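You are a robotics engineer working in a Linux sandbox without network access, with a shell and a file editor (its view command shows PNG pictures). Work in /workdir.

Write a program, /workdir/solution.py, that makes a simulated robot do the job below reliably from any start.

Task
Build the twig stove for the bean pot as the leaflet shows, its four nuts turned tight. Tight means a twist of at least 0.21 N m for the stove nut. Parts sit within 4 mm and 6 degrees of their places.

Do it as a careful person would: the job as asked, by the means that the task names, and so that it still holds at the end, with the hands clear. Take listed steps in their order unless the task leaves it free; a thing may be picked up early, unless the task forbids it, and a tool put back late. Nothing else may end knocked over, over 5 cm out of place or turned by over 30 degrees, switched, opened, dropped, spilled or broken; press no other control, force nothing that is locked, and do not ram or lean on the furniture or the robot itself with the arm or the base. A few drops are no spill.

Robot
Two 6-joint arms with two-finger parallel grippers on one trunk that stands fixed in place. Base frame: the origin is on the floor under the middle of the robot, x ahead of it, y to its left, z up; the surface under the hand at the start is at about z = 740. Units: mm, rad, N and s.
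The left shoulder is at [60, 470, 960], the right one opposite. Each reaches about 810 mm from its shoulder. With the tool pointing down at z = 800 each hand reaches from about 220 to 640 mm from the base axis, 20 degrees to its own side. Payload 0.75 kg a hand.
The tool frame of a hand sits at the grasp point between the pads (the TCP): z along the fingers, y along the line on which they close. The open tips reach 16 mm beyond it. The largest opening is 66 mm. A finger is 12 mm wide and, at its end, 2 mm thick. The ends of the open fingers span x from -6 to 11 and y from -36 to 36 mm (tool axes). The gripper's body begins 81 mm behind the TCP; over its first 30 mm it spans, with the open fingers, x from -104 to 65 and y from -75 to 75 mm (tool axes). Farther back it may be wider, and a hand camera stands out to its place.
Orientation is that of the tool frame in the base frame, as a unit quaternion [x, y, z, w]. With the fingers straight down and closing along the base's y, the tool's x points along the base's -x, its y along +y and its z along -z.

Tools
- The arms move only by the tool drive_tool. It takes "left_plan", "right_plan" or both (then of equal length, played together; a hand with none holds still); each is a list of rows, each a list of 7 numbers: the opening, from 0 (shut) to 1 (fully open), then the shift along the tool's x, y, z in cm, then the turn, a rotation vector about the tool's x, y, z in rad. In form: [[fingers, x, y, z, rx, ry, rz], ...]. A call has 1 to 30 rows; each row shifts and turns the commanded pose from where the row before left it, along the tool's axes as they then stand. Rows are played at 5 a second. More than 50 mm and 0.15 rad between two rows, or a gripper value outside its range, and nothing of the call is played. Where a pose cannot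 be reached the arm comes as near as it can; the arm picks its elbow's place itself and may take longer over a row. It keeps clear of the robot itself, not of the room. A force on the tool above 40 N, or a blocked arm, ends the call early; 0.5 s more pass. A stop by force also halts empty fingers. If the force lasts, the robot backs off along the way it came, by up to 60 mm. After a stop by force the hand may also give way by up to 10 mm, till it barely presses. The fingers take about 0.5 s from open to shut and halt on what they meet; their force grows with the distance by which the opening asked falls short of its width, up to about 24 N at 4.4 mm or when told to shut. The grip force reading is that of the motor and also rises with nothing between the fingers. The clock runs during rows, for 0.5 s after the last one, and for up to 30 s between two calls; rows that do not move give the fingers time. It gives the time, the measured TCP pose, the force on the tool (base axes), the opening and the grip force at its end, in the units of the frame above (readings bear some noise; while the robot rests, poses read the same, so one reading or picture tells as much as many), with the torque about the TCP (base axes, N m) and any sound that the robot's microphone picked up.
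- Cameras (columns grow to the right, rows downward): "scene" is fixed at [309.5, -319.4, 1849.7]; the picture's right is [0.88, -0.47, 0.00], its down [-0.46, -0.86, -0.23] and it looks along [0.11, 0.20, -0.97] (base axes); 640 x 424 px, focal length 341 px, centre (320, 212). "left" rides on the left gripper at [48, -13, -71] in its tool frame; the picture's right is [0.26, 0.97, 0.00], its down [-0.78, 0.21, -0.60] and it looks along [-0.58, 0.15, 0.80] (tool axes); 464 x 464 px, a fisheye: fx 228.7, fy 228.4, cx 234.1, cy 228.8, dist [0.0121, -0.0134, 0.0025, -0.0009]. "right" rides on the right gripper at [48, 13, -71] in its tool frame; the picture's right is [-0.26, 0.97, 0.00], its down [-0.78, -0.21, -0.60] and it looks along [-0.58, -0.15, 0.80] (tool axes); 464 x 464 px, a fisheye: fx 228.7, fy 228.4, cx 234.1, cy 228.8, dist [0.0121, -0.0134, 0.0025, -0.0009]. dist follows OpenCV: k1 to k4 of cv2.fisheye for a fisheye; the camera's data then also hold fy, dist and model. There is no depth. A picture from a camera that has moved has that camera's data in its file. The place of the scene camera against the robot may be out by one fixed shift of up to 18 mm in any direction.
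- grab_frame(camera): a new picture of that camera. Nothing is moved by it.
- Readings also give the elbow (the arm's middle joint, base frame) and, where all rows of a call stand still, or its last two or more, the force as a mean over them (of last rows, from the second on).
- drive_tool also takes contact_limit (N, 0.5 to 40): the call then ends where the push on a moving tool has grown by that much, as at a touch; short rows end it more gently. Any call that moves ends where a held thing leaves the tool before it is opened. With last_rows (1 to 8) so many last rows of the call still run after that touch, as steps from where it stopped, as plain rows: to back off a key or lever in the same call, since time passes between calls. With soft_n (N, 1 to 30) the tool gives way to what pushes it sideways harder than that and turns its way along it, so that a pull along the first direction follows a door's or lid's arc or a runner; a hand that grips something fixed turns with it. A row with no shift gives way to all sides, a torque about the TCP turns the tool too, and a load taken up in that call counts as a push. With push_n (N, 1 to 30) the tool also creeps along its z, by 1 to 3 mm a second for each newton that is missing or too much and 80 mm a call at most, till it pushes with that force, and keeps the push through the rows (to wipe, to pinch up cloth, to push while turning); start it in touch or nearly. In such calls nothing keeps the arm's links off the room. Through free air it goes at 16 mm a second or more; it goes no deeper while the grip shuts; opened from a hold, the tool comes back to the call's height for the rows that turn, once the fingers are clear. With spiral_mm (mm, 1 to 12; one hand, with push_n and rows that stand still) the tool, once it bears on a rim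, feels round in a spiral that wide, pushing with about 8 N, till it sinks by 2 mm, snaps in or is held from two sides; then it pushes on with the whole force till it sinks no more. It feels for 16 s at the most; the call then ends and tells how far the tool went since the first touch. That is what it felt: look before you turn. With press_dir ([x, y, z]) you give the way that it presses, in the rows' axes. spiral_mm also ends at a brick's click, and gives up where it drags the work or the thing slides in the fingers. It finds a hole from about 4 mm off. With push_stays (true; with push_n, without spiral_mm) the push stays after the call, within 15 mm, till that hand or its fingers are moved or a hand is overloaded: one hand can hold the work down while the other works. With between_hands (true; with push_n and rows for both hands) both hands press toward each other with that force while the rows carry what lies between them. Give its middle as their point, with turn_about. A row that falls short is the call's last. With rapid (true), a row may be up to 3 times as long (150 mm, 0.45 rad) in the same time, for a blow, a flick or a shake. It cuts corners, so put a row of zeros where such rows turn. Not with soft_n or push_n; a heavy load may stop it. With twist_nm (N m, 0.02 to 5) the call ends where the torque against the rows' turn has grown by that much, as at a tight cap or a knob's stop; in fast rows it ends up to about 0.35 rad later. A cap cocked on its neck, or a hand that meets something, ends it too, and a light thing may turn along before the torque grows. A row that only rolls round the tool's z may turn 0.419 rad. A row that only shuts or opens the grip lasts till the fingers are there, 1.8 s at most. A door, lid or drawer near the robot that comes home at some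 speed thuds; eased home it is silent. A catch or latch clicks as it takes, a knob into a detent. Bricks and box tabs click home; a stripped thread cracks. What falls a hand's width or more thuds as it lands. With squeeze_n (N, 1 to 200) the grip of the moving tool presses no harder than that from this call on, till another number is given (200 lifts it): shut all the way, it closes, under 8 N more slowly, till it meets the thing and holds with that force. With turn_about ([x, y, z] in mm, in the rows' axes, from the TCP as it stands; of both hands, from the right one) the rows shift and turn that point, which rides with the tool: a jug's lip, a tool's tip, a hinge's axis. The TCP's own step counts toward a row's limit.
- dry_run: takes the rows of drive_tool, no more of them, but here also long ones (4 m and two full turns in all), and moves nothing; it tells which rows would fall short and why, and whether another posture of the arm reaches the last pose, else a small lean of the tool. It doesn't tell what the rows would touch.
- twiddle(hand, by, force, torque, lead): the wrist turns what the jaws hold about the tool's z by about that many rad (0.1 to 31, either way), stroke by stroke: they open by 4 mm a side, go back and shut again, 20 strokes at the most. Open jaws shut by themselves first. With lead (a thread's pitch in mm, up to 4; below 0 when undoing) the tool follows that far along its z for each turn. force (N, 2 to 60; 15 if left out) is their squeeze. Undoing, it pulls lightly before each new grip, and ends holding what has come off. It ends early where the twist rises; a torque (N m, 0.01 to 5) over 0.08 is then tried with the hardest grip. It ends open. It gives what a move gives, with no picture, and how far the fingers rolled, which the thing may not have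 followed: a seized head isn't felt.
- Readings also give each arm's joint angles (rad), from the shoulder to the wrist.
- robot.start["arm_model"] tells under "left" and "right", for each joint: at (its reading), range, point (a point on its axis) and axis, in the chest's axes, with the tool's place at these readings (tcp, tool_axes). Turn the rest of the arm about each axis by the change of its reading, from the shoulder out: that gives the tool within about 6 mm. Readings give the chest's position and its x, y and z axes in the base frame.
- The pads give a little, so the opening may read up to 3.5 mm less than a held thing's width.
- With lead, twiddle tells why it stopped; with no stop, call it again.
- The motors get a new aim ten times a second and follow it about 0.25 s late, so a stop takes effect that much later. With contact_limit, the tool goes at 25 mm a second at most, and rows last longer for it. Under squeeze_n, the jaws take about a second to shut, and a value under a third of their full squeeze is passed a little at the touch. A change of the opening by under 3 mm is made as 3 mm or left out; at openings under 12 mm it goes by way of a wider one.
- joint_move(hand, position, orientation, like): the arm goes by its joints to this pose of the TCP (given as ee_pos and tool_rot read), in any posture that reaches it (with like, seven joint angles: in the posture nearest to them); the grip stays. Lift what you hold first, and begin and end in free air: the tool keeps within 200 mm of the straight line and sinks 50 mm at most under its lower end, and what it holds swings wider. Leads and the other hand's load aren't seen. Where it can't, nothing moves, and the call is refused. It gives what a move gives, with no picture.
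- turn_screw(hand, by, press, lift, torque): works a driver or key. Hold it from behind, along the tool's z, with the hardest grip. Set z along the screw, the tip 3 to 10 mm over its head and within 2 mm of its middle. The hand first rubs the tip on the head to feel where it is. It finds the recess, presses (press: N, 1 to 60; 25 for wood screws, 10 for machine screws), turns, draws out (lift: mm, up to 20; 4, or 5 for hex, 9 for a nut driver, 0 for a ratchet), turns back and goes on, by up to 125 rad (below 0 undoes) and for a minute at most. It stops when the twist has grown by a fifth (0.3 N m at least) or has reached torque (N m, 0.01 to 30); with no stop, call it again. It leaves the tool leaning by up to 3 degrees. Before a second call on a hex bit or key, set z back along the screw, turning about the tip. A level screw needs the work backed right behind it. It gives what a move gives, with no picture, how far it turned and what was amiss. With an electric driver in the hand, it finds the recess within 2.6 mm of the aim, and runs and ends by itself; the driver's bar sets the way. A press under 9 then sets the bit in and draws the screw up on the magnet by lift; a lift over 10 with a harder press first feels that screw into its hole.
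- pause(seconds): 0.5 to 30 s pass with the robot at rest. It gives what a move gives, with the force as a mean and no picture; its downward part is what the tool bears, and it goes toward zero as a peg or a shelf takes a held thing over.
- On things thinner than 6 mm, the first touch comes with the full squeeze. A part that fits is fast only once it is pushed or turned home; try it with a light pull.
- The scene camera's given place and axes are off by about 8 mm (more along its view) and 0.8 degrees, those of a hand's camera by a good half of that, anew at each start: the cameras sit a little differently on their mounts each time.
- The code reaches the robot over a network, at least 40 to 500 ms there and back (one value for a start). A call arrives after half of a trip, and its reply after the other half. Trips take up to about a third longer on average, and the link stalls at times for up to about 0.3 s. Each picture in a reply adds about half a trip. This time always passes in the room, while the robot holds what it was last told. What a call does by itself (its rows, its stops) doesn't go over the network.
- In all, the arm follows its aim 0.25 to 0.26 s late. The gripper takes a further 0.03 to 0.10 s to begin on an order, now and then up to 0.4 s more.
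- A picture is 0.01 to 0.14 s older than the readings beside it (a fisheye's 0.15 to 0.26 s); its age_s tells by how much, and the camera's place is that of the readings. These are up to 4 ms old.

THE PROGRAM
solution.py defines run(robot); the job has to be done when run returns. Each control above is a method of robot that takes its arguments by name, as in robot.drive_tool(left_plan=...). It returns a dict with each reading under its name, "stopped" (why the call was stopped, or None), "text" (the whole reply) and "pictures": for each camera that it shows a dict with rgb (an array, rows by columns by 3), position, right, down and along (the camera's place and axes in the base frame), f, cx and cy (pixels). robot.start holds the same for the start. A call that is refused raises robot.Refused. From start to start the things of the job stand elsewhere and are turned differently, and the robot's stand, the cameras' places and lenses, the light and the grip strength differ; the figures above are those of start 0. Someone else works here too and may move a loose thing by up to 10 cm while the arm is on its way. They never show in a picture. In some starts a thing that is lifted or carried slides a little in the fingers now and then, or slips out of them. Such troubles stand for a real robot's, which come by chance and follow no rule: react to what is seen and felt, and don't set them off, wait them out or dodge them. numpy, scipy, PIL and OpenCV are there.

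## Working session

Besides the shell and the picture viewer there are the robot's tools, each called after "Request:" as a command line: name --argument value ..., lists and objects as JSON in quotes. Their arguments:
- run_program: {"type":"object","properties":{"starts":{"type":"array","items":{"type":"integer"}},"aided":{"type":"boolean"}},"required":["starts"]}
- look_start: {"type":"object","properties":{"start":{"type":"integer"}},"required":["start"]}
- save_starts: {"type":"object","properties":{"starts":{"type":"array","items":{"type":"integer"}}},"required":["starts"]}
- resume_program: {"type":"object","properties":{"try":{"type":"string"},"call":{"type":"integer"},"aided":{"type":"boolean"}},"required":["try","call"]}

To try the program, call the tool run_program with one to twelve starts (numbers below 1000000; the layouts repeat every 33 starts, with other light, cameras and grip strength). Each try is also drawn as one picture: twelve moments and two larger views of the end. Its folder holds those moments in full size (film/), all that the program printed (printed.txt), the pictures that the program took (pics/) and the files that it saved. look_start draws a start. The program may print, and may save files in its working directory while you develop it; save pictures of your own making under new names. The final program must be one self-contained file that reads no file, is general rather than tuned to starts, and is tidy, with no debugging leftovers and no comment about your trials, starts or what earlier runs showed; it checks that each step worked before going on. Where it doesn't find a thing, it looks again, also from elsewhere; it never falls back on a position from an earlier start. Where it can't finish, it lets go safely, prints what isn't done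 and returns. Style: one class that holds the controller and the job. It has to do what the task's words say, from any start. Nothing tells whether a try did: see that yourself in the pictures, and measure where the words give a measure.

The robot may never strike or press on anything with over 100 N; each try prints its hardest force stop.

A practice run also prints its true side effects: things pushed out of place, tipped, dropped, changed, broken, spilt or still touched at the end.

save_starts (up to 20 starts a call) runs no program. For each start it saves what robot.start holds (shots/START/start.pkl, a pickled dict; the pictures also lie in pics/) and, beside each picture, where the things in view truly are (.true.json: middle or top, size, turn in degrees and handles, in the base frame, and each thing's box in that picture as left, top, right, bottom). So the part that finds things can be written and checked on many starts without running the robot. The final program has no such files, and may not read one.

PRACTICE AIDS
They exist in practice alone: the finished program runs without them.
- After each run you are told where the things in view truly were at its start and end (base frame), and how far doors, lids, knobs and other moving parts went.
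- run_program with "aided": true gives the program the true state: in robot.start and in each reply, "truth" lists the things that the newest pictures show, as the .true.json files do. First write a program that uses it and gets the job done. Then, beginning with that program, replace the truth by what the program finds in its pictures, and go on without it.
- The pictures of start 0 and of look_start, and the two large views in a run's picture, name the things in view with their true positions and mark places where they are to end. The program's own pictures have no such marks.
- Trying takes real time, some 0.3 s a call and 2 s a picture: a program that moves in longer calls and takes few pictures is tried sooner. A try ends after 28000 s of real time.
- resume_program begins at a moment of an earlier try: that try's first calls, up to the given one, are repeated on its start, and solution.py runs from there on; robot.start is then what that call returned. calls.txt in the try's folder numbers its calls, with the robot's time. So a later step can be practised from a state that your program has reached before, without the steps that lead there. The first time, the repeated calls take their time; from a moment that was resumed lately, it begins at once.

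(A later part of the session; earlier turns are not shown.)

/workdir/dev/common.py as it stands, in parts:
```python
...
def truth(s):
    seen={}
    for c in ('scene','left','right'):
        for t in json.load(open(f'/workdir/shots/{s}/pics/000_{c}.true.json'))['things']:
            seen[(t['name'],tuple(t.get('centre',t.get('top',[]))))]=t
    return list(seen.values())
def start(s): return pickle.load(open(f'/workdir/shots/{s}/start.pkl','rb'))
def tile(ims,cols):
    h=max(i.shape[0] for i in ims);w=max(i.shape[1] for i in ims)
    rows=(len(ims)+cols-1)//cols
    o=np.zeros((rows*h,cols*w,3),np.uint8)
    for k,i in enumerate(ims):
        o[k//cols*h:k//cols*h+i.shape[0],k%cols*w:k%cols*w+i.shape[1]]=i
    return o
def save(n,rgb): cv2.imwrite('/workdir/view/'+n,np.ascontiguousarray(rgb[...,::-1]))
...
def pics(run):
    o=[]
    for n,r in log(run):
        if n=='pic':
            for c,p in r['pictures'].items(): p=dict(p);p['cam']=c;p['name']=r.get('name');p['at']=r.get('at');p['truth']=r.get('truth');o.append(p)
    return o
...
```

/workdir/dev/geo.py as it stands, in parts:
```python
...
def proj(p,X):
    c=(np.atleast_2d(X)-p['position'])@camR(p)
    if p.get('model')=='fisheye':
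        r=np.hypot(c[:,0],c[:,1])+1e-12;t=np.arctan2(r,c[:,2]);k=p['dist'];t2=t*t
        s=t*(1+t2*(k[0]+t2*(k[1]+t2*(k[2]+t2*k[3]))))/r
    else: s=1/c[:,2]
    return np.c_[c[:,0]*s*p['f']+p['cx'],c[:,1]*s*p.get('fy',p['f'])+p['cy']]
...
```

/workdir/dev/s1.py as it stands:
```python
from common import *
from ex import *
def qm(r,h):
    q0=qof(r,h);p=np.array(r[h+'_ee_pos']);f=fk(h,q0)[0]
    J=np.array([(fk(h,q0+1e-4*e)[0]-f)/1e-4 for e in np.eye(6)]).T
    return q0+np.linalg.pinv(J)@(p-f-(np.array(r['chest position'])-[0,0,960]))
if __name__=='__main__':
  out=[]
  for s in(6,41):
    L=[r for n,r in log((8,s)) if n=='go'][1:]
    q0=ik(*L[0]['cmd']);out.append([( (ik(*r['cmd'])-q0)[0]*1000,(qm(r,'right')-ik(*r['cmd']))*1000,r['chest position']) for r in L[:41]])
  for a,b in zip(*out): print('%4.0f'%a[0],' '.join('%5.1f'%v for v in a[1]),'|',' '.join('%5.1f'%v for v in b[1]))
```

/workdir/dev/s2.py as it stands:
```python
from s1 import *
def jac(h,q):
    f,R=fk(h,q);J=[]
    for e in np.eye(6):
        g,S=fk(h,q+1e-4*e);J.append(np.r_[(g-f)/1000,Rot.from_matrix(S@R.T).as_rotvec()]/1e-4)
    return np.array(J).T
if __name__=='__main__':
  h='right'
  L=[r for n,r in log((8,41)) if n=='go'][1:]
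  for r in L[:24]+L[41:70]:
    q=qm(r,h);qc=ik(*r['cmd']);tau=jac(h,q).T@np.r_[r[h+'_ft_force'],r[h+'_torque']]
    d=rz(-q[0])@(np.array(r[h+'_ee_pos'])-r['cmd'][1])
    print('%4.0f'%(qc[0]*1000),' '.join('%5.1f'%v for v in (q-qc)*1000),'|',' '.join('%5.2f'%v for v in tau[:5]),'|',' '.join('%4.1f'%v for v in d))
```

View /workdir/view/a.png

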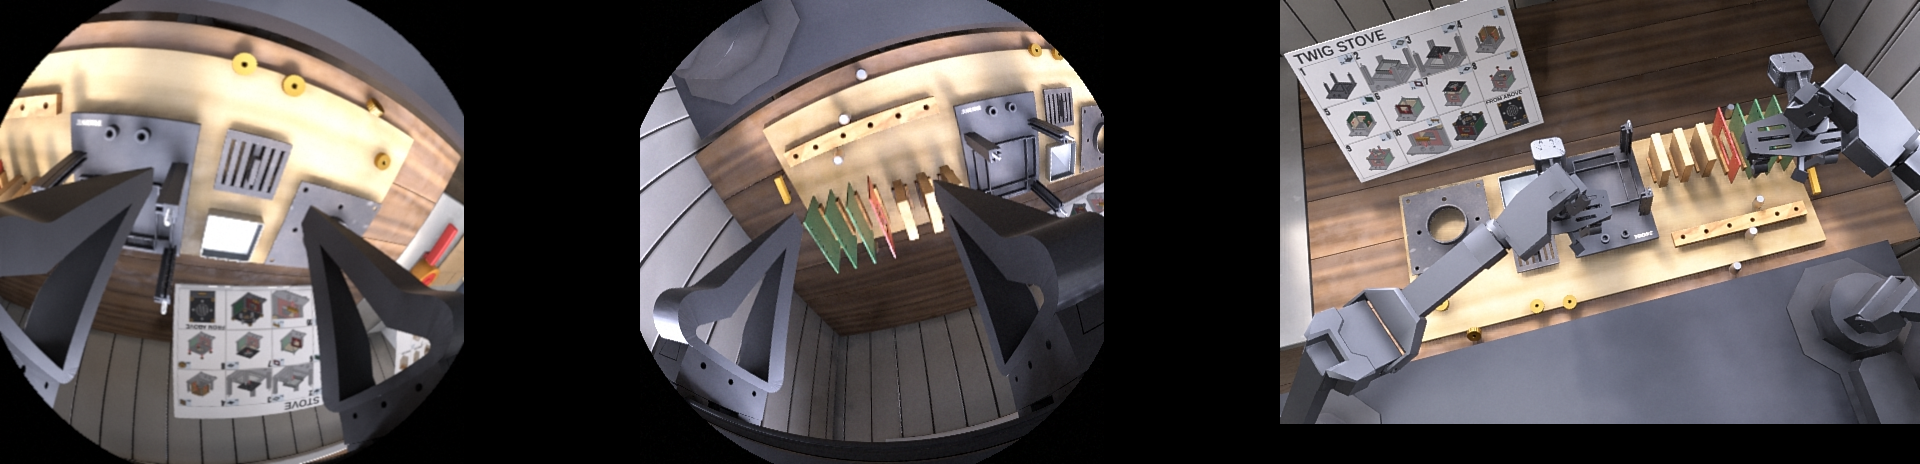

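View /workdir/view/b.png

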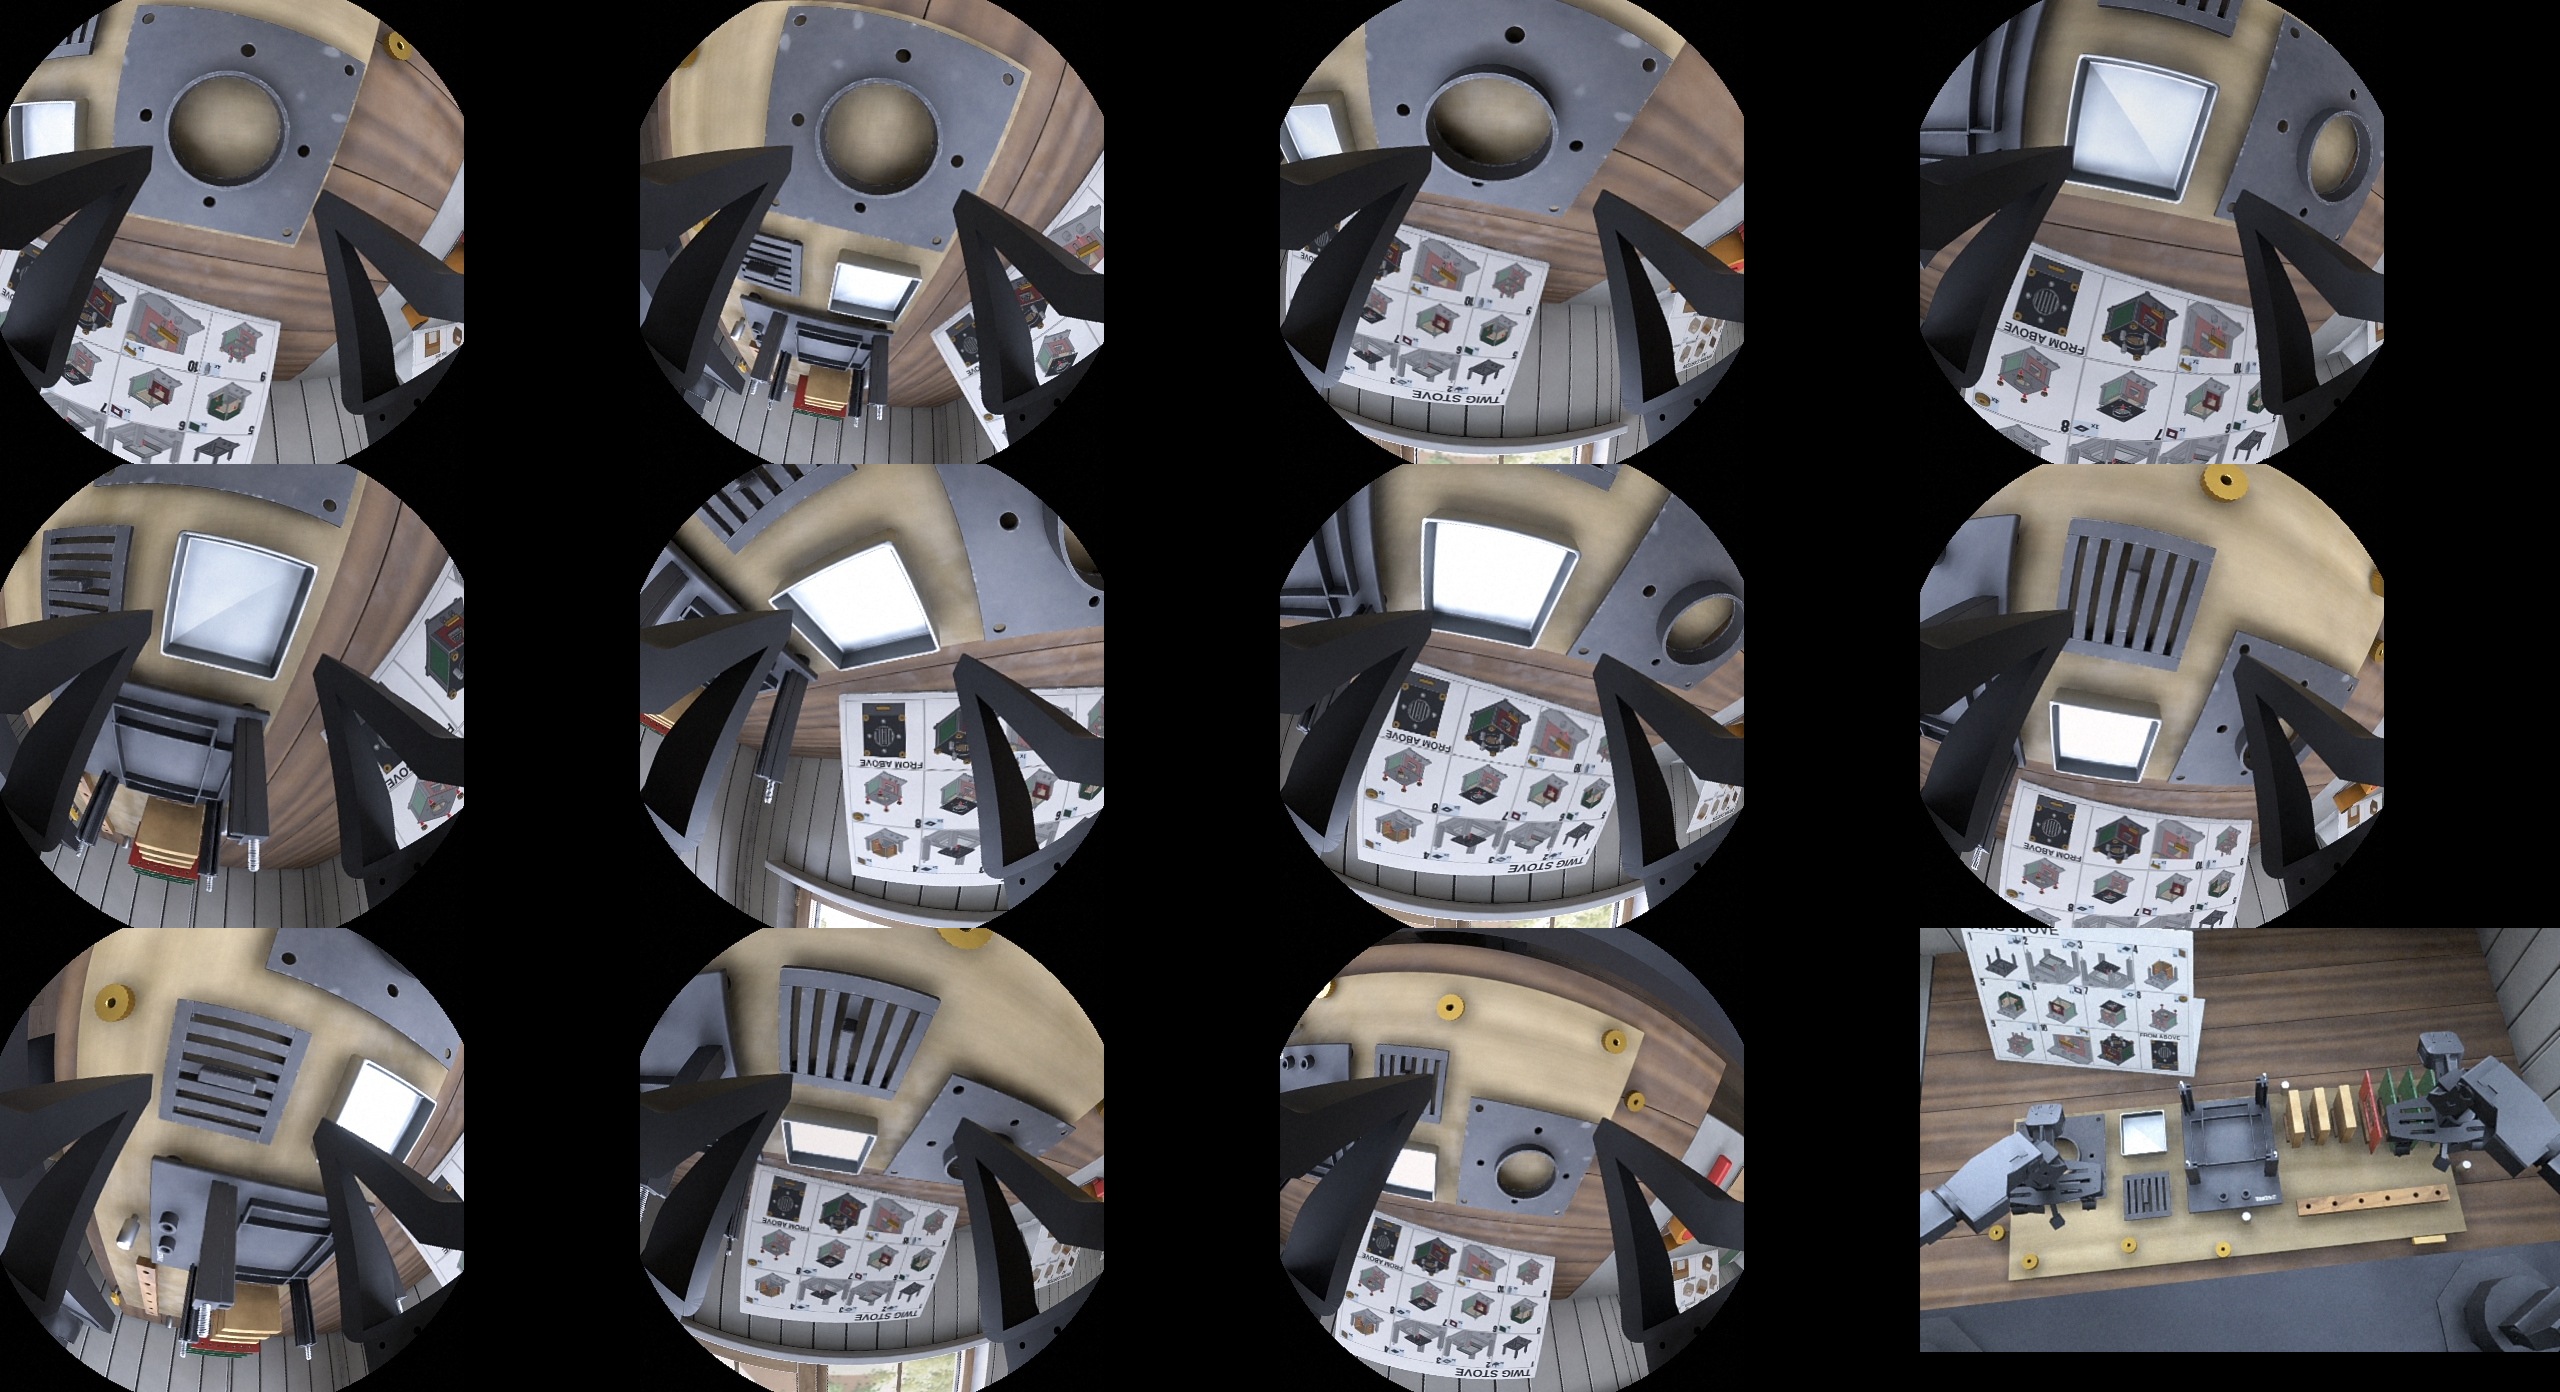

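```bash
cd /workdir/dev; python3 -c "
from s2 import *
L=[r for n,r in log((8,41)) if n=='go'][1:]
print({k:v for k,v in L[3].items() if k not in('cmd',)})
p=pics((7,30))[0];print({k:v for k,v in p.items() if k not in('rgb','at','truth')})
h='right'
for r in L[:40]:
    q=qof(r,h);qc=ik(*r['cmd']);qi=ik(h,r[h+'_ee_pos'],Rot.from_quat(r[h+'_tool_rot']).as_matrix())
    print('%4.0f'%(qc[0]*1000),' '.join('%5.1f'%v for v in (q-qc)*1000),'|',' '.join('%5.1f'%v for v in (qi-q)*1000),'|',np.round(fk(h,q)[0]-r[h+'_ee_pos'],1))
"
```

```text
{'stopped': None, 'text': "time: 7.9\nleft_ee_pos: [300.3, 327.5, 1050.3]\nleft_tool_rot: [0.002, 1.0, 0.004, -0.007]\nleft_ft_force: [4.4, -2.4, 1.6]\nleft_torque: [-0.02, 0.0, 0.03]\nleft_width: 66.0\nleft_finger_force: 0.0\nleft_joint angles: [0.534, -0.251, 0.0, 1.874, 0.002, 1.536, 0.531]\nleft_elbow: [45.0, 479.1, 1265.0]\nright_ee_pos: [418.8, -70.7, 950.5]\nright_tool_rot: [0.0, 1.0, -0.003, -0.027]\nright_ft_force: [-10.7, -11.2, -3.9]\nright_torque: [0.17, -0.17, -0.01]\nright_width: 66.0\nright_finger_force: 0.1\nright_joint angles: [0.826, 0.733, 0.0, 0.813, 0.035, 1.635, 0.826]\nright_elbow: [226.0, -290.0, 1143.0]\nright joints allow a turn about the tool's z of: [2.094, -3.84]\nchest position: [0.1, -0.0, 959.9]\nchest axes: [[1.0, 0.0, 0.0], [0.0, 1.0, 0.0], [0.0, 0.0, 1.0]]", 'time': 7.9, 'left_ee_pos': [300.3, 327.5, 1050.3], 'left_tool_rot': [0.002, 1.0, 0.004, -0.007], 'left_ft_force': [4.4, -2.4, 1.6], 'left_torque': [-0.02, 0.0, 0.03], 'left_width': 66.0, 'left_finger_force': 0.0, 'left_joint angles': [0.534, -0.251, 0.0, 1.874, 0.002, 1.536, 0.531], 'left_elbow': [45.0, 479.1, 1265.0], 'right_ee_pos': [418.8, -70.7, 950.5], 'right_tool_rot': [0.0, 1.0, -0.003, -0.027], 'right_ft_force': [-10.7, -11.2, -3.9], 'right_torque':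 [0.17, -0.17, -0.01], 'right_width': 66.0, 'right_finger_force': 0.1, 'right_joint angles': [0.826, 0.733, 0.0, 0.813, 0.035, 1.635, 0.826], 'right_elbow': [226.0, -290.0, 1143.0], "right joints allow a turn about the tool's z of": [2.094, -3.84], 'chest position': [0.1, -0.0, 959.9], 'chest axes': [[1.0, 0.0, 0.0], [0.0, 1.0, 0.0], [0.0, 0.0, 1.0]], 'pictures': {}}
{'position': array([400.6, 256.1, 940.8]), 'right': array([-0.26,  0.97, -0.01]), 'down': array([0.77, 0.21, 0.6 ]), 'along': array([ 0.58,  0.15, -0.8 ]), 'f': 228.7, 'cx': 234.1, 'cy': 228.8, 'fy': 228.4, 'dist': array([ 0.01, -0.01,  0.  , -0.  ]), 'model': 'fisheye', 'age_s': 0.215, 'cam': 'left', 'name': 'part'}
 785  -1.4  -0.1  -1.2  -3.0   5.7  -1.4 |   0.2   0.5  -0.9  -1.3   3.1   0.1 | [ 0.2  0.4 -0. ]
 805  -0.4  -8.1  11.8  -6.0  -5.3  -2.4 |   0.3  -0.4   1.0  -2.4  -2.2   0.6 | [-0.4  0.   0.1]
 825  -1.4 -10.1  11.8  -5.0  -6.3  -3.4 |   0.4  -1.4   2.8  -1.1  -2.8   1.7 | [-0.  -0.   0.1]
 827  -1.4  -2.1   0.8  -7.0  -1.3  -1.4 |  -0.5   0.3   1.2   0.7   0.1   1.1 | [0.1 0.3 0.5]
 829  -3.4  -2.1   1.8  -4.0  -1.3  -2.4 |   0.1  -0.4  -1.4  -1.4   0.2   2.9 | [-0.3 -0.  -0.6]
 830  -3.4  -3.1   2.8  -5.0  -2.3  -1.4 |   1.2  -1.7   1.0  -1.3  -1.0   3.0 | [ 0.3 -0.3 -0.6]
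 831  -2.4  -4.1   1.8  -6.0  -3.3  -0.4 |   0.7  -1.1   2.6  -1.3  -1.2   2.4 | [0.2 0.1 0.2]
 832  -3.4  -5.1   2.8  -7.0  -4.3  -1.4 |   0.9  -1.1   2.6  -1.3  -1.2   2.6 | [0.3 0.  0.2]
 833  -2.4   5.9 -15.2  -4.0  15.7   2.6 |  -1.0   0.5  -0.8  -0.3  -1.0   0.6 | [-0.7  0.2  0.1]
 829   1.6   9.9 -19.2   0.0  19.7  -0.4 |  -0.9   0.3  -0.3  -0.4  -1.1   1.7 | [-0.6  0.2  0.1]
 825   3.6  13.9 -15.2   0.0  11.7   1.6 |   0.4  -0.1   0.2  -1.0  -1.2   0.3 | [-0.1 -0.1  0. ]
 821   4.6  17.9 -19.2  -1.0  13.7   0.6 |  -1.3   1.6  -3.1   0.9   2.6   0.5 | [-0.4  0.3 -0. ]
 817   1.6  21.9 -21.2   3.0  15.7  -2.4 |  -1.2  -0.0  -0.5   0.4  -0.9   0.4 | [-0.6  0.2 -0.1]
 813   1.6  25.9 -23.2   3.0  16.7  -3.4 |  -0.7  -2.4   3.7  -0.1  -2.9  -0.4 | [-0.2  0.3 -0.2]
 809   3.6  27.9 -20.2  -3.0  13.7  -1.4 |   1.0   1.8  -1.0   0.1   1.4   0.8 | [ 0.5 -0.3  0.6]
 805   4.6  31.9 -21.2  -1.0  13.7   0.6 |  -0.2   0.5   0.1  -1.0  -0.2   2.5 | [-0.2  0.2  0.3]
 801   4.6  34.9 -21.2   1.0  16.7   1.6 |   0.2  -0.3  -0.5   0.9  -0.7   1.8 | [ 0.1 -0.4 -0.3]
 797   3.6  38.9 -25.2  -0.0  18.7   0.6 |  -1.5  -2.2   2.2  -0.1  -2.1  -0.1 | [-0.6  0.6 -0.5]
 793   5.6  36.9 -24.2   1.0  17.7   2.6 |  -0.4   0.3  -0.5  -0.1   1.4  -1.1 | [-0.   0.3 -0. ]
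 789   4.6  32.9 -17.2  -2.0  12.7  -0.4 |   0.9  -0.8   0.4  -1.8  -0.9   1.9 | [ 0.  -0.2 -0.3]
 785   5.6  36.9 -21.2   0.0  16.7  -0.4 |  -0.4  -0.5  -0.1   0.1  -0.6  -0.4 | [-0.2  0.  -0.3]
 784   4.6  37.9 -21.2   1.0  17.7  -0.4 |   1.1  -2.1   0.6  -1.4  -2.3   0.1 | [-0.  -0.5 -0.9]
 783   3.6  36.9 -22.2   2.0  18.7  -1.4 |   1.8  -0.8   1.4  -1.4  -2.3   0.8 | [ 0.4 -0.6 -0. ]
 782   4.6  28.9 -12.2  -4.0   8.7   2.6 |   0.6  -1.4   3.2  -0.0  -3.0   0.5 | [ 0.2 -0.2  0.2]
 781   5.6  29.9 -13.2  -3.0   9.7   3.6 |   0.4  -2.2   4.6  -0.1  -3.6   0.3 | [ 0.2 -0.   0.2]
 765   2.6  38.9 -28.2   1.0  20.7   4.6 |  -0.1   0.6  -1.7   1.8   0.8  -0.5 | [ 0.1 -0.3 -0.2]
 745   1.6  34.9 -27.2   5.0  18.7   3.6 |   0.5  -0.1   0.6  -1.3   0.4   0.2 | [0.2 0.1 0.1]
 749  -2.4  30.9 -17.2   1.0   8.7  -0.4 |   0.5  -0.2  -1.0  -1.3   2.0   0.4 | [ 0.2  0.1 -0.4]
 753  -1.4  24.9 -12.2  -3.0   4.7   0.6 |   1.2   0.9  -0.6  -1.4   1.9   1.0 | [ 0.4 -0.1  0.3]
 757  -3.4  20.9  -9.2  -2.0   7.7  -1.4 |   0.4   1.2  -2.0   0.5   1.4   0.1 | [ 0.1 -0.3  0.1]
 761  -0.4  16.9  -7.2  -4.0   5.7  -0.4 |  -0.7  -0.3  -0.6  -1.4  -1.1   1.0 | [-0.7  0.2 -0.4]
 765  -2.4  12.9 -12.2  -3.0   8.7   0.6 |  -0.6  -0.2   0.3   2.0   0.1   2.1 | [ 0.1 -0.   0. ]
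 769  -1.4   8.9 -13.2  -7.0   9.7  -5.4 |   0.2  -0.4   1.5   2.0  -0.8  -0.2 | [ 0.5 -0.3  0.2]
 773  -3.4   4.9 -16.2  -5.0  12.7  -5.4 |   0.3  -0.2   2.0  -1.2  -1.4   1.8 | [0.  0.1 0.5]
 777  -2.4   2.9 -12.2  -4.0   8.7  -2.4 |   0.8  -1.2  -0.5  -0.6   0.3   2.4 | [ 0.2 -0.2 -0.8]
 781  -1.4   6.9 -17.2  -5.0  15.7  -1.4 |   0.3  -2.1   3.8   0.5  -3.1   2.0 | [ 0.2 -0.1 -0. ]
 785  -3.4   2.9  -9.2  -3.0   5.7  -1.4 |  -0.3   0.3  -0.3  -1.2  -0.9  -0.4 | [-0.4  0.1  0.1]
 785  -1.4   2.9  -9.2  -3.0   5.7  -1.4 |  -1.1   1.4  -2.0  -2.7   1.1   2.7 | [-0.9  0.7  0.2]
 785  -1.4   2.9  -9.2  -3.0   5.7  -0.4 |  -1.0   1.0  -0.5  -2.7   0.1  -0.1 | [-0.8  0.7  0.4]
 785  -1.4   2.9  -8.2  -3.0   5.7  -0.4 |  -0.8   0.6  -0.1  -2.7  -0.9   0.0 | [-0.8  0.6  0.3]
```

```bash
cd /workdir/dev; python3 s2.py
```

```text
 785  -1.5  -0.9  -0.1  -3.0   7.2  -1.4 |  0.34  1.75  3.71  0.09  2.77 | -1.3 -1.5  0.4
 805  -0.8  -7.9  11.4  -6.1  -5.9  -2.4 | -0.08  1.23  3.36 -0.15  2.66 | -0.9 -1.7  0.7
 825  -1.3 -10.1  11.9  -5.0  -6.2  -3.4 |  0.24  0.57  2.71 -0.07  2.41 | -0.9 -1.8  1.7
 827  -1.5  -1.8   1.7  -7.0  -0.6  -1.4 |  0.25  2.00  3.88  0.02  2.82 | -0.1 -2.3  0.3
 829  -3.6  -3.0   1.2  -4.1  -1.5  -2.4 |  0.19  0.26  0.83 -0.02  0.74 |  0.2 -2.8  1.1
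 830  -2.6  -4.3   2.6  -4.7  -1.8  -1.4 |  0.44  0.65  1.68  0.08  1.37 | -0.0 -2.4  1.4
 831  -2.1  -4.3   2.6  -5.9  -2.4  -0.4 | -0.13  0.85  1.81 -0.17  1.42 |  0.1 -2.4  1.4
 832  -2.9  -5.3   3.5  -6.8  -3.4  -1.4 | -0.10  0.32  1.25 -0.09  1.14 |  0.2 -3.0  1.6
 833  -3.3   6.2 -15.8  -4.3  14.8   2.6 |  0.07  1.50  3.25 -0.12  2.55 |  0.1 -2.7  1.3
 829   0.8  10.1 -19.6  -0.3  19.0  -0.4 | -0.01  0.10  1.02 -0.03  1.13 | -0.1  0.3  0.3
 825   3.7  13.9 -15.5   0.1  11.3   1.6 |  0.01 -1.60 -2.66  0.16 -1.78 |  0.6  1.9 -3.0
 821   3.9  17.7 -19.2  -1.3  13.8   0.6 |  0.00 -1.19 -2.00  0.10 -1.31 |  0.8  1.8 -3.9
 817   0.8  21.7 -21.7   2.7  15.2  -2.4 |  0.14 -1.34 -2.60  0.12 -1.87 |  1.0  0.9 -5.3
 813   1.1  25.3 -22.9   2.8  17.4  -3.4 | -0.04 -0.49 -1.61  0.07 -1.42 |  0.8  1.1 -6.8
 809   4.6  28.6 -19.6  -2.6  13.9  -1.4 | -0.32 -0.33 -2.90 -0.01 -2.75 |  0.8  1.9 -9.7
 805   4.3  32.2 -21.0  -1.1  13.7   0.6 |  0.06 -1.11 -3.80  0.12 -3.27 |  1.1  2.0 -11.2
 801   5.2  34.4 -21.7   1.2  16.4   1.6 |  0.33 -1.27 -4.02  0.22 -3.39 |  0.7  3.0 -12.1
 797   2.4  37.8 -25.3  -0.4  19.1   0.6 |  0.07 -0.86 -3.57  0.14 -3.15 |  0.8  1.1 -12.9
 793   5.4  36.4 -23.7   0.9  18.4   2.6 |  0.21 -0.74 -3.73  0.19 -3.43 |  0.7  3.0 -12.6
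 789   4.9  32.3 -17.4  -1.9  12.8  -0.4 |  0.11 -1.44 -4.27  0.12 -3.54 |  0.7  2.2 -12.3
 785   5.4  36.3 -21.5  -0.1  16.6  -0.4 |  0.06  0.09 -2.20  0.12 -2.35 |  0.7  2.8 -13.2
 784   5.2  36.6 -22.2   1.2  17.3  -0.4 |  0.41 -0.33 -2.57  0.21 -2.55 |  0.7  3.0 -13.1
 783   4.9  36.8 -22.5   2.5  18.4  -1.4 |  0.26  0.27 -1.88  0.14 -2.17 |  0.6  3.0 -13.2
 782   5.2  29.0 -11.9  -3.8   8.9   2.6 | -0.16 -0.45 -3.77 -0.00 -3.53 |  0.5  2.0 -12.1
 418   0.8   3.9   4.3   3.0  -2.9  -3.2 |  0.43 -0.06 -2.33  0.18 -1.25 | -0.9  0.7 -2.4
 438  -2.9 -11.5  13.8  -0.8 -10.5  -3.2 | -0.05  0.60  2.32 -0.14  0.94 | -2.1 -1.1 -0.4
 458  -2.6 -11.0  14.2   1.8  -8.6  -2.2 | -0.09  0.43  1.99 -0.25  0.84 | -2.6 -0.5 -0.5
 460  -1.4 -13.2  16.0  -0.1 -10.6  -1.2 |  0.17  0.42  2.17 -0.07  1.05 | -2.7 -0.5 -0.4
 462  -3.0  -4.4   7.5   3.1  -3.8  -3.2 | -0.10  0.53  2.29 -0.20  0.93 | -1.5 -0.4 -0.7
 463  -3.9  -5.1   7.9   2.2  -3.4  -4.2 | -0.12  0.26  1.45 -0.22  0.52 | -1.7 -0.8 -0.6
 464  -4.8  -6.1   8.1   1.2  -3.7  -5.2 | -0.02  0.74  2.03 -0.16  0.68 | -1.6 -1.3 -0.4
 465  -4.1  -7.2   8.9   0.9  -3.7  -4.2 | -0.02  0.79  2.45 -0.18  0.91 | -1.9 -1.1 -0.3
 466  -5.1  -7.7   8.9  -0.2  -4.3  -5.2 | -0.07  0.40  1.97 -0.19  0.81 | -1.7 -1.6 -0.1
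 462  -1.0  -4.3   4.5   3.9  -0.2  -3.2 |  0.10  0.48  1.77 -0.06  0.63 | -1.2  0.4  0.1
 458   0.7  -1.3   0.2   9.0   4.2  -4.2 | -0.26  0.29  0.39 -0.15  0.14 | -0.7  1.8  0.4
 454   2.6   3.5  -4.0   3.9   6.6  -2.2 | -0.06  0.47  0.01  0.03 -0.04 | -0.0  1.5 -0.0
 450   3.1   7.5  -8.5   5.6   4.2  -1.2 |  0.06 -0.04 -1.76  0.15 -0.85 |  1.9  1.9 -0.1
 446   1.7  11.6 -11.5  10.6   7.8  -4.2 |  0.02 -0.47 -2.30  0.14 -1.00 |  2.0  2.4 -0.5
 442   3.4  14.8 -11.1   6.4   5.9  -2.2 | -0.01  0.02 -2.49  0.08 -1.39 |  2.2  2.1 -1.6
 438   1.7  12.1 -10.2  10.0   6.1  -3.2 |  0.13 -0.01 -2.30  0.26 -1.28 |  1.9  2.3 -1.0
 434   3.4  13.9 -11.5   4.8   8.0   0.8 | -0.20  0.24 -2.09 -0.04 -1.28 |  1.9  1.8 -1.2
 430   1.2  14.8 -10.2   9.2   4.6  -4.2 | -0.02 -0.15 -2.26  0.14 -1.17 |  2.1  2.0 -1.8
 426  -2.3  13.2 -11.7  11.0   9.2  -7.2 |  0.20 -0.08 -2.33  0.25 -1.35 |  1.8  1.3 -0.9
 422   0.6  12.5  -8.2   8.5   6.4  -5.2 |  0.09 -0.20 -2.44  0.10 -1.27 |  1.2  1.7 -1.6
 418  -1.4  15.8 -11.5  11.9  10.3  -6.2 |  0.02  0.15 -2.03  0.10 -1.14 |  1.4  1.7 -1.7
 417  -0.4  10.4  -5.8   2.9   1.7   1.8 | -0.09  0.02 -2.28 -0.00 -1.25 |  1.4  0.4 -1.6
 416   0.2  11.0  -5.9   3.7   2.3   2.8 |  0.11  0.00 -2.35  0.10 -1.27 |  1.3  0.7 -1.8
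 415   1.3  11.8  -6.8   4.7   3.5   3.8 |  0.05  0.07 -1.83  0.14 -1.04 |  1.3  1.2 -1.8
 414   2.2  12.2  -7.1   5.7   4.1   4.8 |  0.13 -0.07 -2.01  0.19 -1.09 |  1.3  1.6 -1.8
 398  -0.5  13.5  -7.5   7.8   1.9  -2.2 |  0.11 -0.26 -2.33  0.13 -1.13 |  1.8  1.2 -2.1
 378  -1.5  11.2  -8.1  13.8   3.6  -6.2 | -0.08  0.26 -2.16  0.04 -1.34 |  1.7  1.9 -1.2
 382  -5.1   7.2  -2.9   8.1  -3.2 -10.2 | -0.05  0.02 -1.68 -0.01 -0.87 |  1.4 -0.1 -1.4
 386  -7.4   3.5   1.8   7.9  -5.9 -14.2 | -0.04 -0.04 -0.14 -0.16 -0.29 |  0.5 -0.8 -1.6
```

```bash
cd /workdir/dev; python3 -c "
from common import *
for s in range(33):
    T=truth(s);g=lambda n:[t for t in T if t['name']==n]
    f=lambda t:'(%d,%d,y%d%s)'%(*t['centre'][:2],t['yaw'],' t%d'%t['tilt'] if t['tilt']>2 else '')
    f2=lambda t:'(%d,%d%s)'%(*t['centre'][:2],' t%d'%t['tilt'] if t['tilt']>2 else '')
    print(s,'B',*map(f,g('stove base')),'P',*map(f,g('ash pan')),'G',*map(f,g('fire grate')),'T',*map(f,g('stove top')),'R',*map(f2,g('pot rest')),'b',*map(f,g('twig bar')))
"
python3 - <<'E'
import sys;sys.path.insert(0,'/workdir/dev')
from common import *
import geo
ims=[]
for s in range(33):
    p=start(s)['pictures']['scene']
    ys,xs=np.meshgrid(np.arange(560,-680,-2.5),np.arange(760,130,-2.5))
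    uv=geo.proj(p,np.c_[xs.ravel(),ys.ravel(),np.full(xs.size,752)]).reshape(*xs.shape,2).astype(np.float32)
    im=cv2.remap(p['rgb'],uv,None,cv2.INTER_LINEAR)
    for y in(470,-470): cv2.circle(im,(int((560-y)/2.5),int((760-60)/2.5)),int(580/2.5),(0,255,255),1)
    cv2.putText(im,str(s),(5,20),0,.7,(255,0,0),2);ims.append(im)
save('a.png',tile(ims[:32],4))
E
```

```text
0 B (469,-58,y-90) P (527,107,y-90) G (402,107,y-90) T (492,270,y-90) R (308,-140) (397,-416) (273,-126) (405,-288) b (545,-511,y-151)
1 B (469,-8,y-90) P (527,157,y-90) G (402,157,y-90) T (492,320,y-90) R (260,81) (291,-196) (414,-273) (413,-333) b (273,-108,y4 t90)
2 B (519,-8,y-90) P (577,157,y-90) G (452,157,y-90) T (542,320,y-90) R (360,-48) (314,-29) (596,-466 t90) (364,-344) b (326,-386,y-170 t17)
3 B (419,-58,y-90) P (477,107,y-90) G (352,107,y-90) T (442,270,y-90) R (355,-171) (338,-506 t90) (215,-172) (215,-409) b (360,-240,y-109)
4 B (419,-108,y-90) P (477,57,y-90) G (352,57,y-90) T (442,220,y-90) R (329,-506) (387,-296) (347,-366) (208,-193) b (253,-233,y-63)
5 B (464,-58,y-92) P (531,93,y79) G (403,110,y-92) T (499,269,y-92) R (282,-423) (266,-112) (356,-408) (589,-311) b (404,-238,y102)
6 B (419,-108,y-90) P (477,57,y-90) G (352,57,y-90) T (442,220,y-90) R (554,-431) (328,-413) (267,-376) (209,-325) b (347,-548,y-9)
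7 B (519,-8,y-90) P (577,157,y-90) G (452,157,y-90) T (542,320,y-90) R (336,-160) (447,-271) (635,-140) (347,-265) b (420,-463,y4)
8 B (418,-12,y-89) P (239,3,y2) G (350,152,y-89) T (438,316,y-89) R (380,-226) (216,-245) (260,-253) (210,-151) b (221,-327,y134 t17)
9 B (519,-108,y-90) P (564,39,y-4) G (452,57,y-90) T (542,220,y-90) R (465,-271) (326,-343) (447,-418) (323,-452) b (360,-321,y91)
10 B (400,-96,y92) P (477,57,y-90) G (352,57,y-90) T (442,220,y-90) R (328,-479) (389,-227) (259,-88) (395,-529) b (259,-461,y28)
11 B (418,6,y-91) P (478,170,y-91) G (359,163,y88) T (445,333,y-91) R (232,11) (245,-451) (263,-65) (400,-456 t90) b (322,-426,y159 t64)
12 B (417,-53,y-89) P (472,113,y-89) G (368,128,y-177) T (434,275,y-89) R (346,-311) (239,-317) (234,-88) (236,-256) b (251,-530,y17 t90)
13 B (464,-59,y-90) P (524,105,y-90) G (399,106,y-90) T (490,268,y-90) R (261,-111) (327,9) (271,-47) (409,-283) b (297,-468,y140)
14 B (413,-9,y-92) P (478,153,y-92) G (257,208,y100) T (450,317,y-92) R (250,-441) (253,-130) (353,-195) (328,-417) b (238,-65,y-158)
15 B (419,-8,y-90) P (426,159,y75) G (273,190,y121) T (442,320,y-90) R (235,-265) (252,-172) (250,-92) (436,-453) b (255,-384,y85)
16 B (469,-58,y-90) P (527,107,y-90) G (420,121,y85) T (492,270,y-90) R (623,-234 t90) (312,-289) (263,-431) (400,-229) b (308,-450,y-62)
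17 B (517,-21,y-90) P (575,145,y-90) G (450,144,y-90) T (539,307,y-90) R (340,-77) (342,-419) (436,-334) (672,-228 t90) b (316,-231,y-126 t17)
18 B (391,-56,y-91 t4) P (572,102,y-89) G (447,100,y-89) T (535,265,y-89) R (325,-353) (521,-501) (473,-178) (585,-70) b (644,-267,y53 t17)
19 B (419,-67,y-90) P (478,98,y-90) G (353,98,y-90) T (443,261,y-90) R (246,-388) (209,-213) (225,-291) (271,-173) b (246,-458,y21)
20 B (519,-8,y-90) P (577,157,y-90) G (452,157,y-90) T (542,320,y-90) R (326,-192) (565,-459) (316,-266) (380,-2) b (459,-269,y65)
21 B (457,-44,y-91) P (400,119,y-148) G (268,-23,y-178 t10) T (487,283,y-91) R (282,-369) (532,-501) (380,-181) (279,-280) b (306,-479,y-52 t17)
22 B (462,-169,y-88) P (514,-2,y-88) G (278,-130,y-163 t10) T (473,159,y-88) R (315,-266) (301,-534) (604,-303) (302,-335) b (305,-433,y-124)
23 B (519,-58,y-90) P (577,107,y-90) G (452,107,y-90) T (542,270,y-90) R (451,-236) (356,-80) (350,-14) (429,-283) b (342,-401,y42)
24 B (419,-95,y-90) P (478,70,y-90) G (353,70,y-90) T (442,233,y-90) R (263,-155) (252,-422) (210,-196) (380,-563) b (341,-347,y-107)
25 B (458,-53,y-90) P (545,109,y0) G (390,111,y-90) T (479,275,y-90) R (408,-419) (254,-326) (313,-438) (402,-249 t90) b (296,-286,y92)
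26 B (469,-8,y-90) P (543,155,y-23) G (402,157,y-90) T (492,320,y-90) R (277,-241) (403,-224) (329,-108) (319,-440) b (307,-188,y-54)
27 B (419,-58,y-90) P (477,107,y-90) G (352,107,y-90) T (442,270,y-90) R (353,-462) (243,-301) (298,-193) (209,-26) b (235,-448,y-10 t90)
28 B (558,21,y-92) P (621,184,y-92) G (496,187,y-92) T (591,348,y-92) R (516,-137) (396,-2) (666,-121) (471,-320) b (521,-402,y-11)
29 B (519,-13,y-90) P (578,152,y-90) G (400,162,y-165) T (544,315,y-90) R (430,-164) (336,-204) (330,-334) (670,-247 t90) b (322,-401,y-142 t17)
30 B (419,-58,y-90) P (477,107,y-90) G (352,107,y-90) T (442,270,y-90) R (537,-180) (284,-75) (341,-499) b (211,-402,y89)
31 B (513,-49,y-92) P (578,113,y-92) G (453,118,y-92) T (550,277,y-92) R (632,-398) (424,-468) (310,-447) (327,-278) b (331,-391,y99)
32 B (416,-6,y-92) P (480,157,y-92) G (355,161,y-92) T (450,321,y-92) R (258,-437) (250,-140) (318,-161) (315,-361) b (230,-233,y-81)
```

View /workdir/view/a.png

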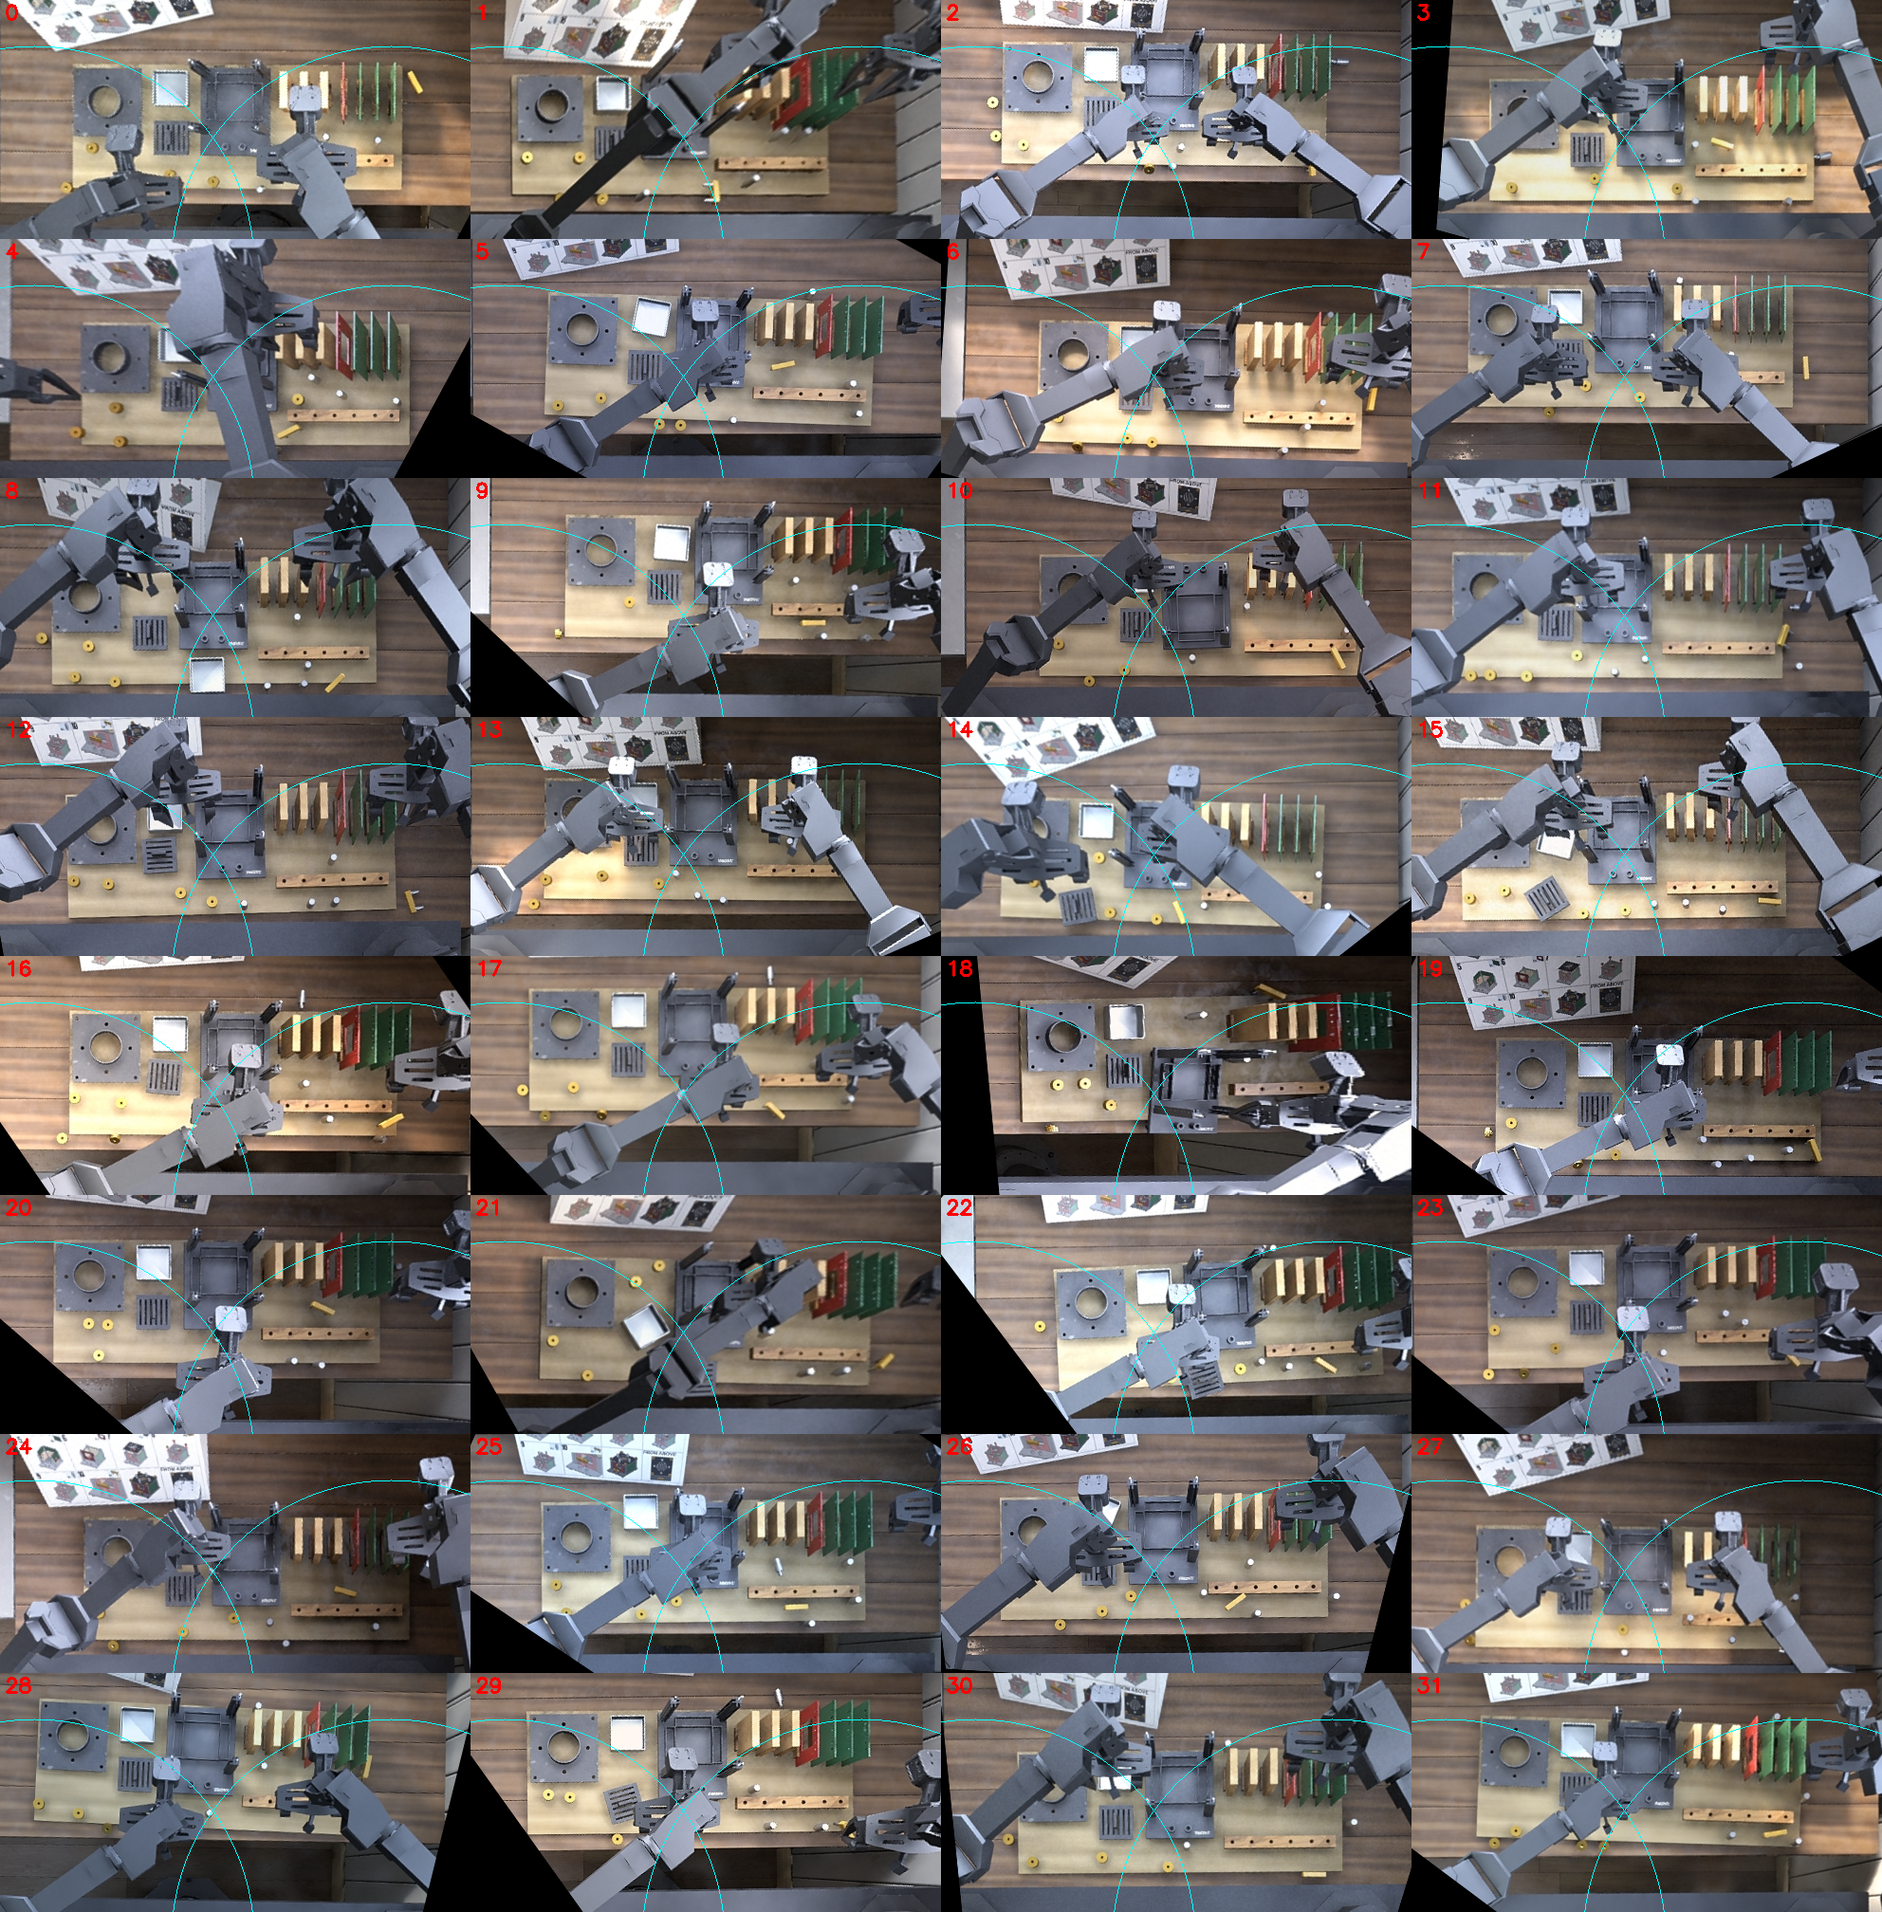

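```bash
cd /workdir/dev; python3 -c "
from common import *
P=pics((7,30))
c=lambda i,x,y,n=200:cv2.resize(P[i]['rgb'][y:y+n,x:x+n],(600,600),interpolation=cv2.INTER_CUBIC)
save('a.png',tile([c(7,120,40),c(8,130,50),c(9,120,10),c(2,110,10),c(4,140,50),c(8,85,45,60)],3))
P=pics(6)[26:36]
save('b.png',tile([p['rgb'] for p in P[:8]],4))
"
```

```text
(no output)
```

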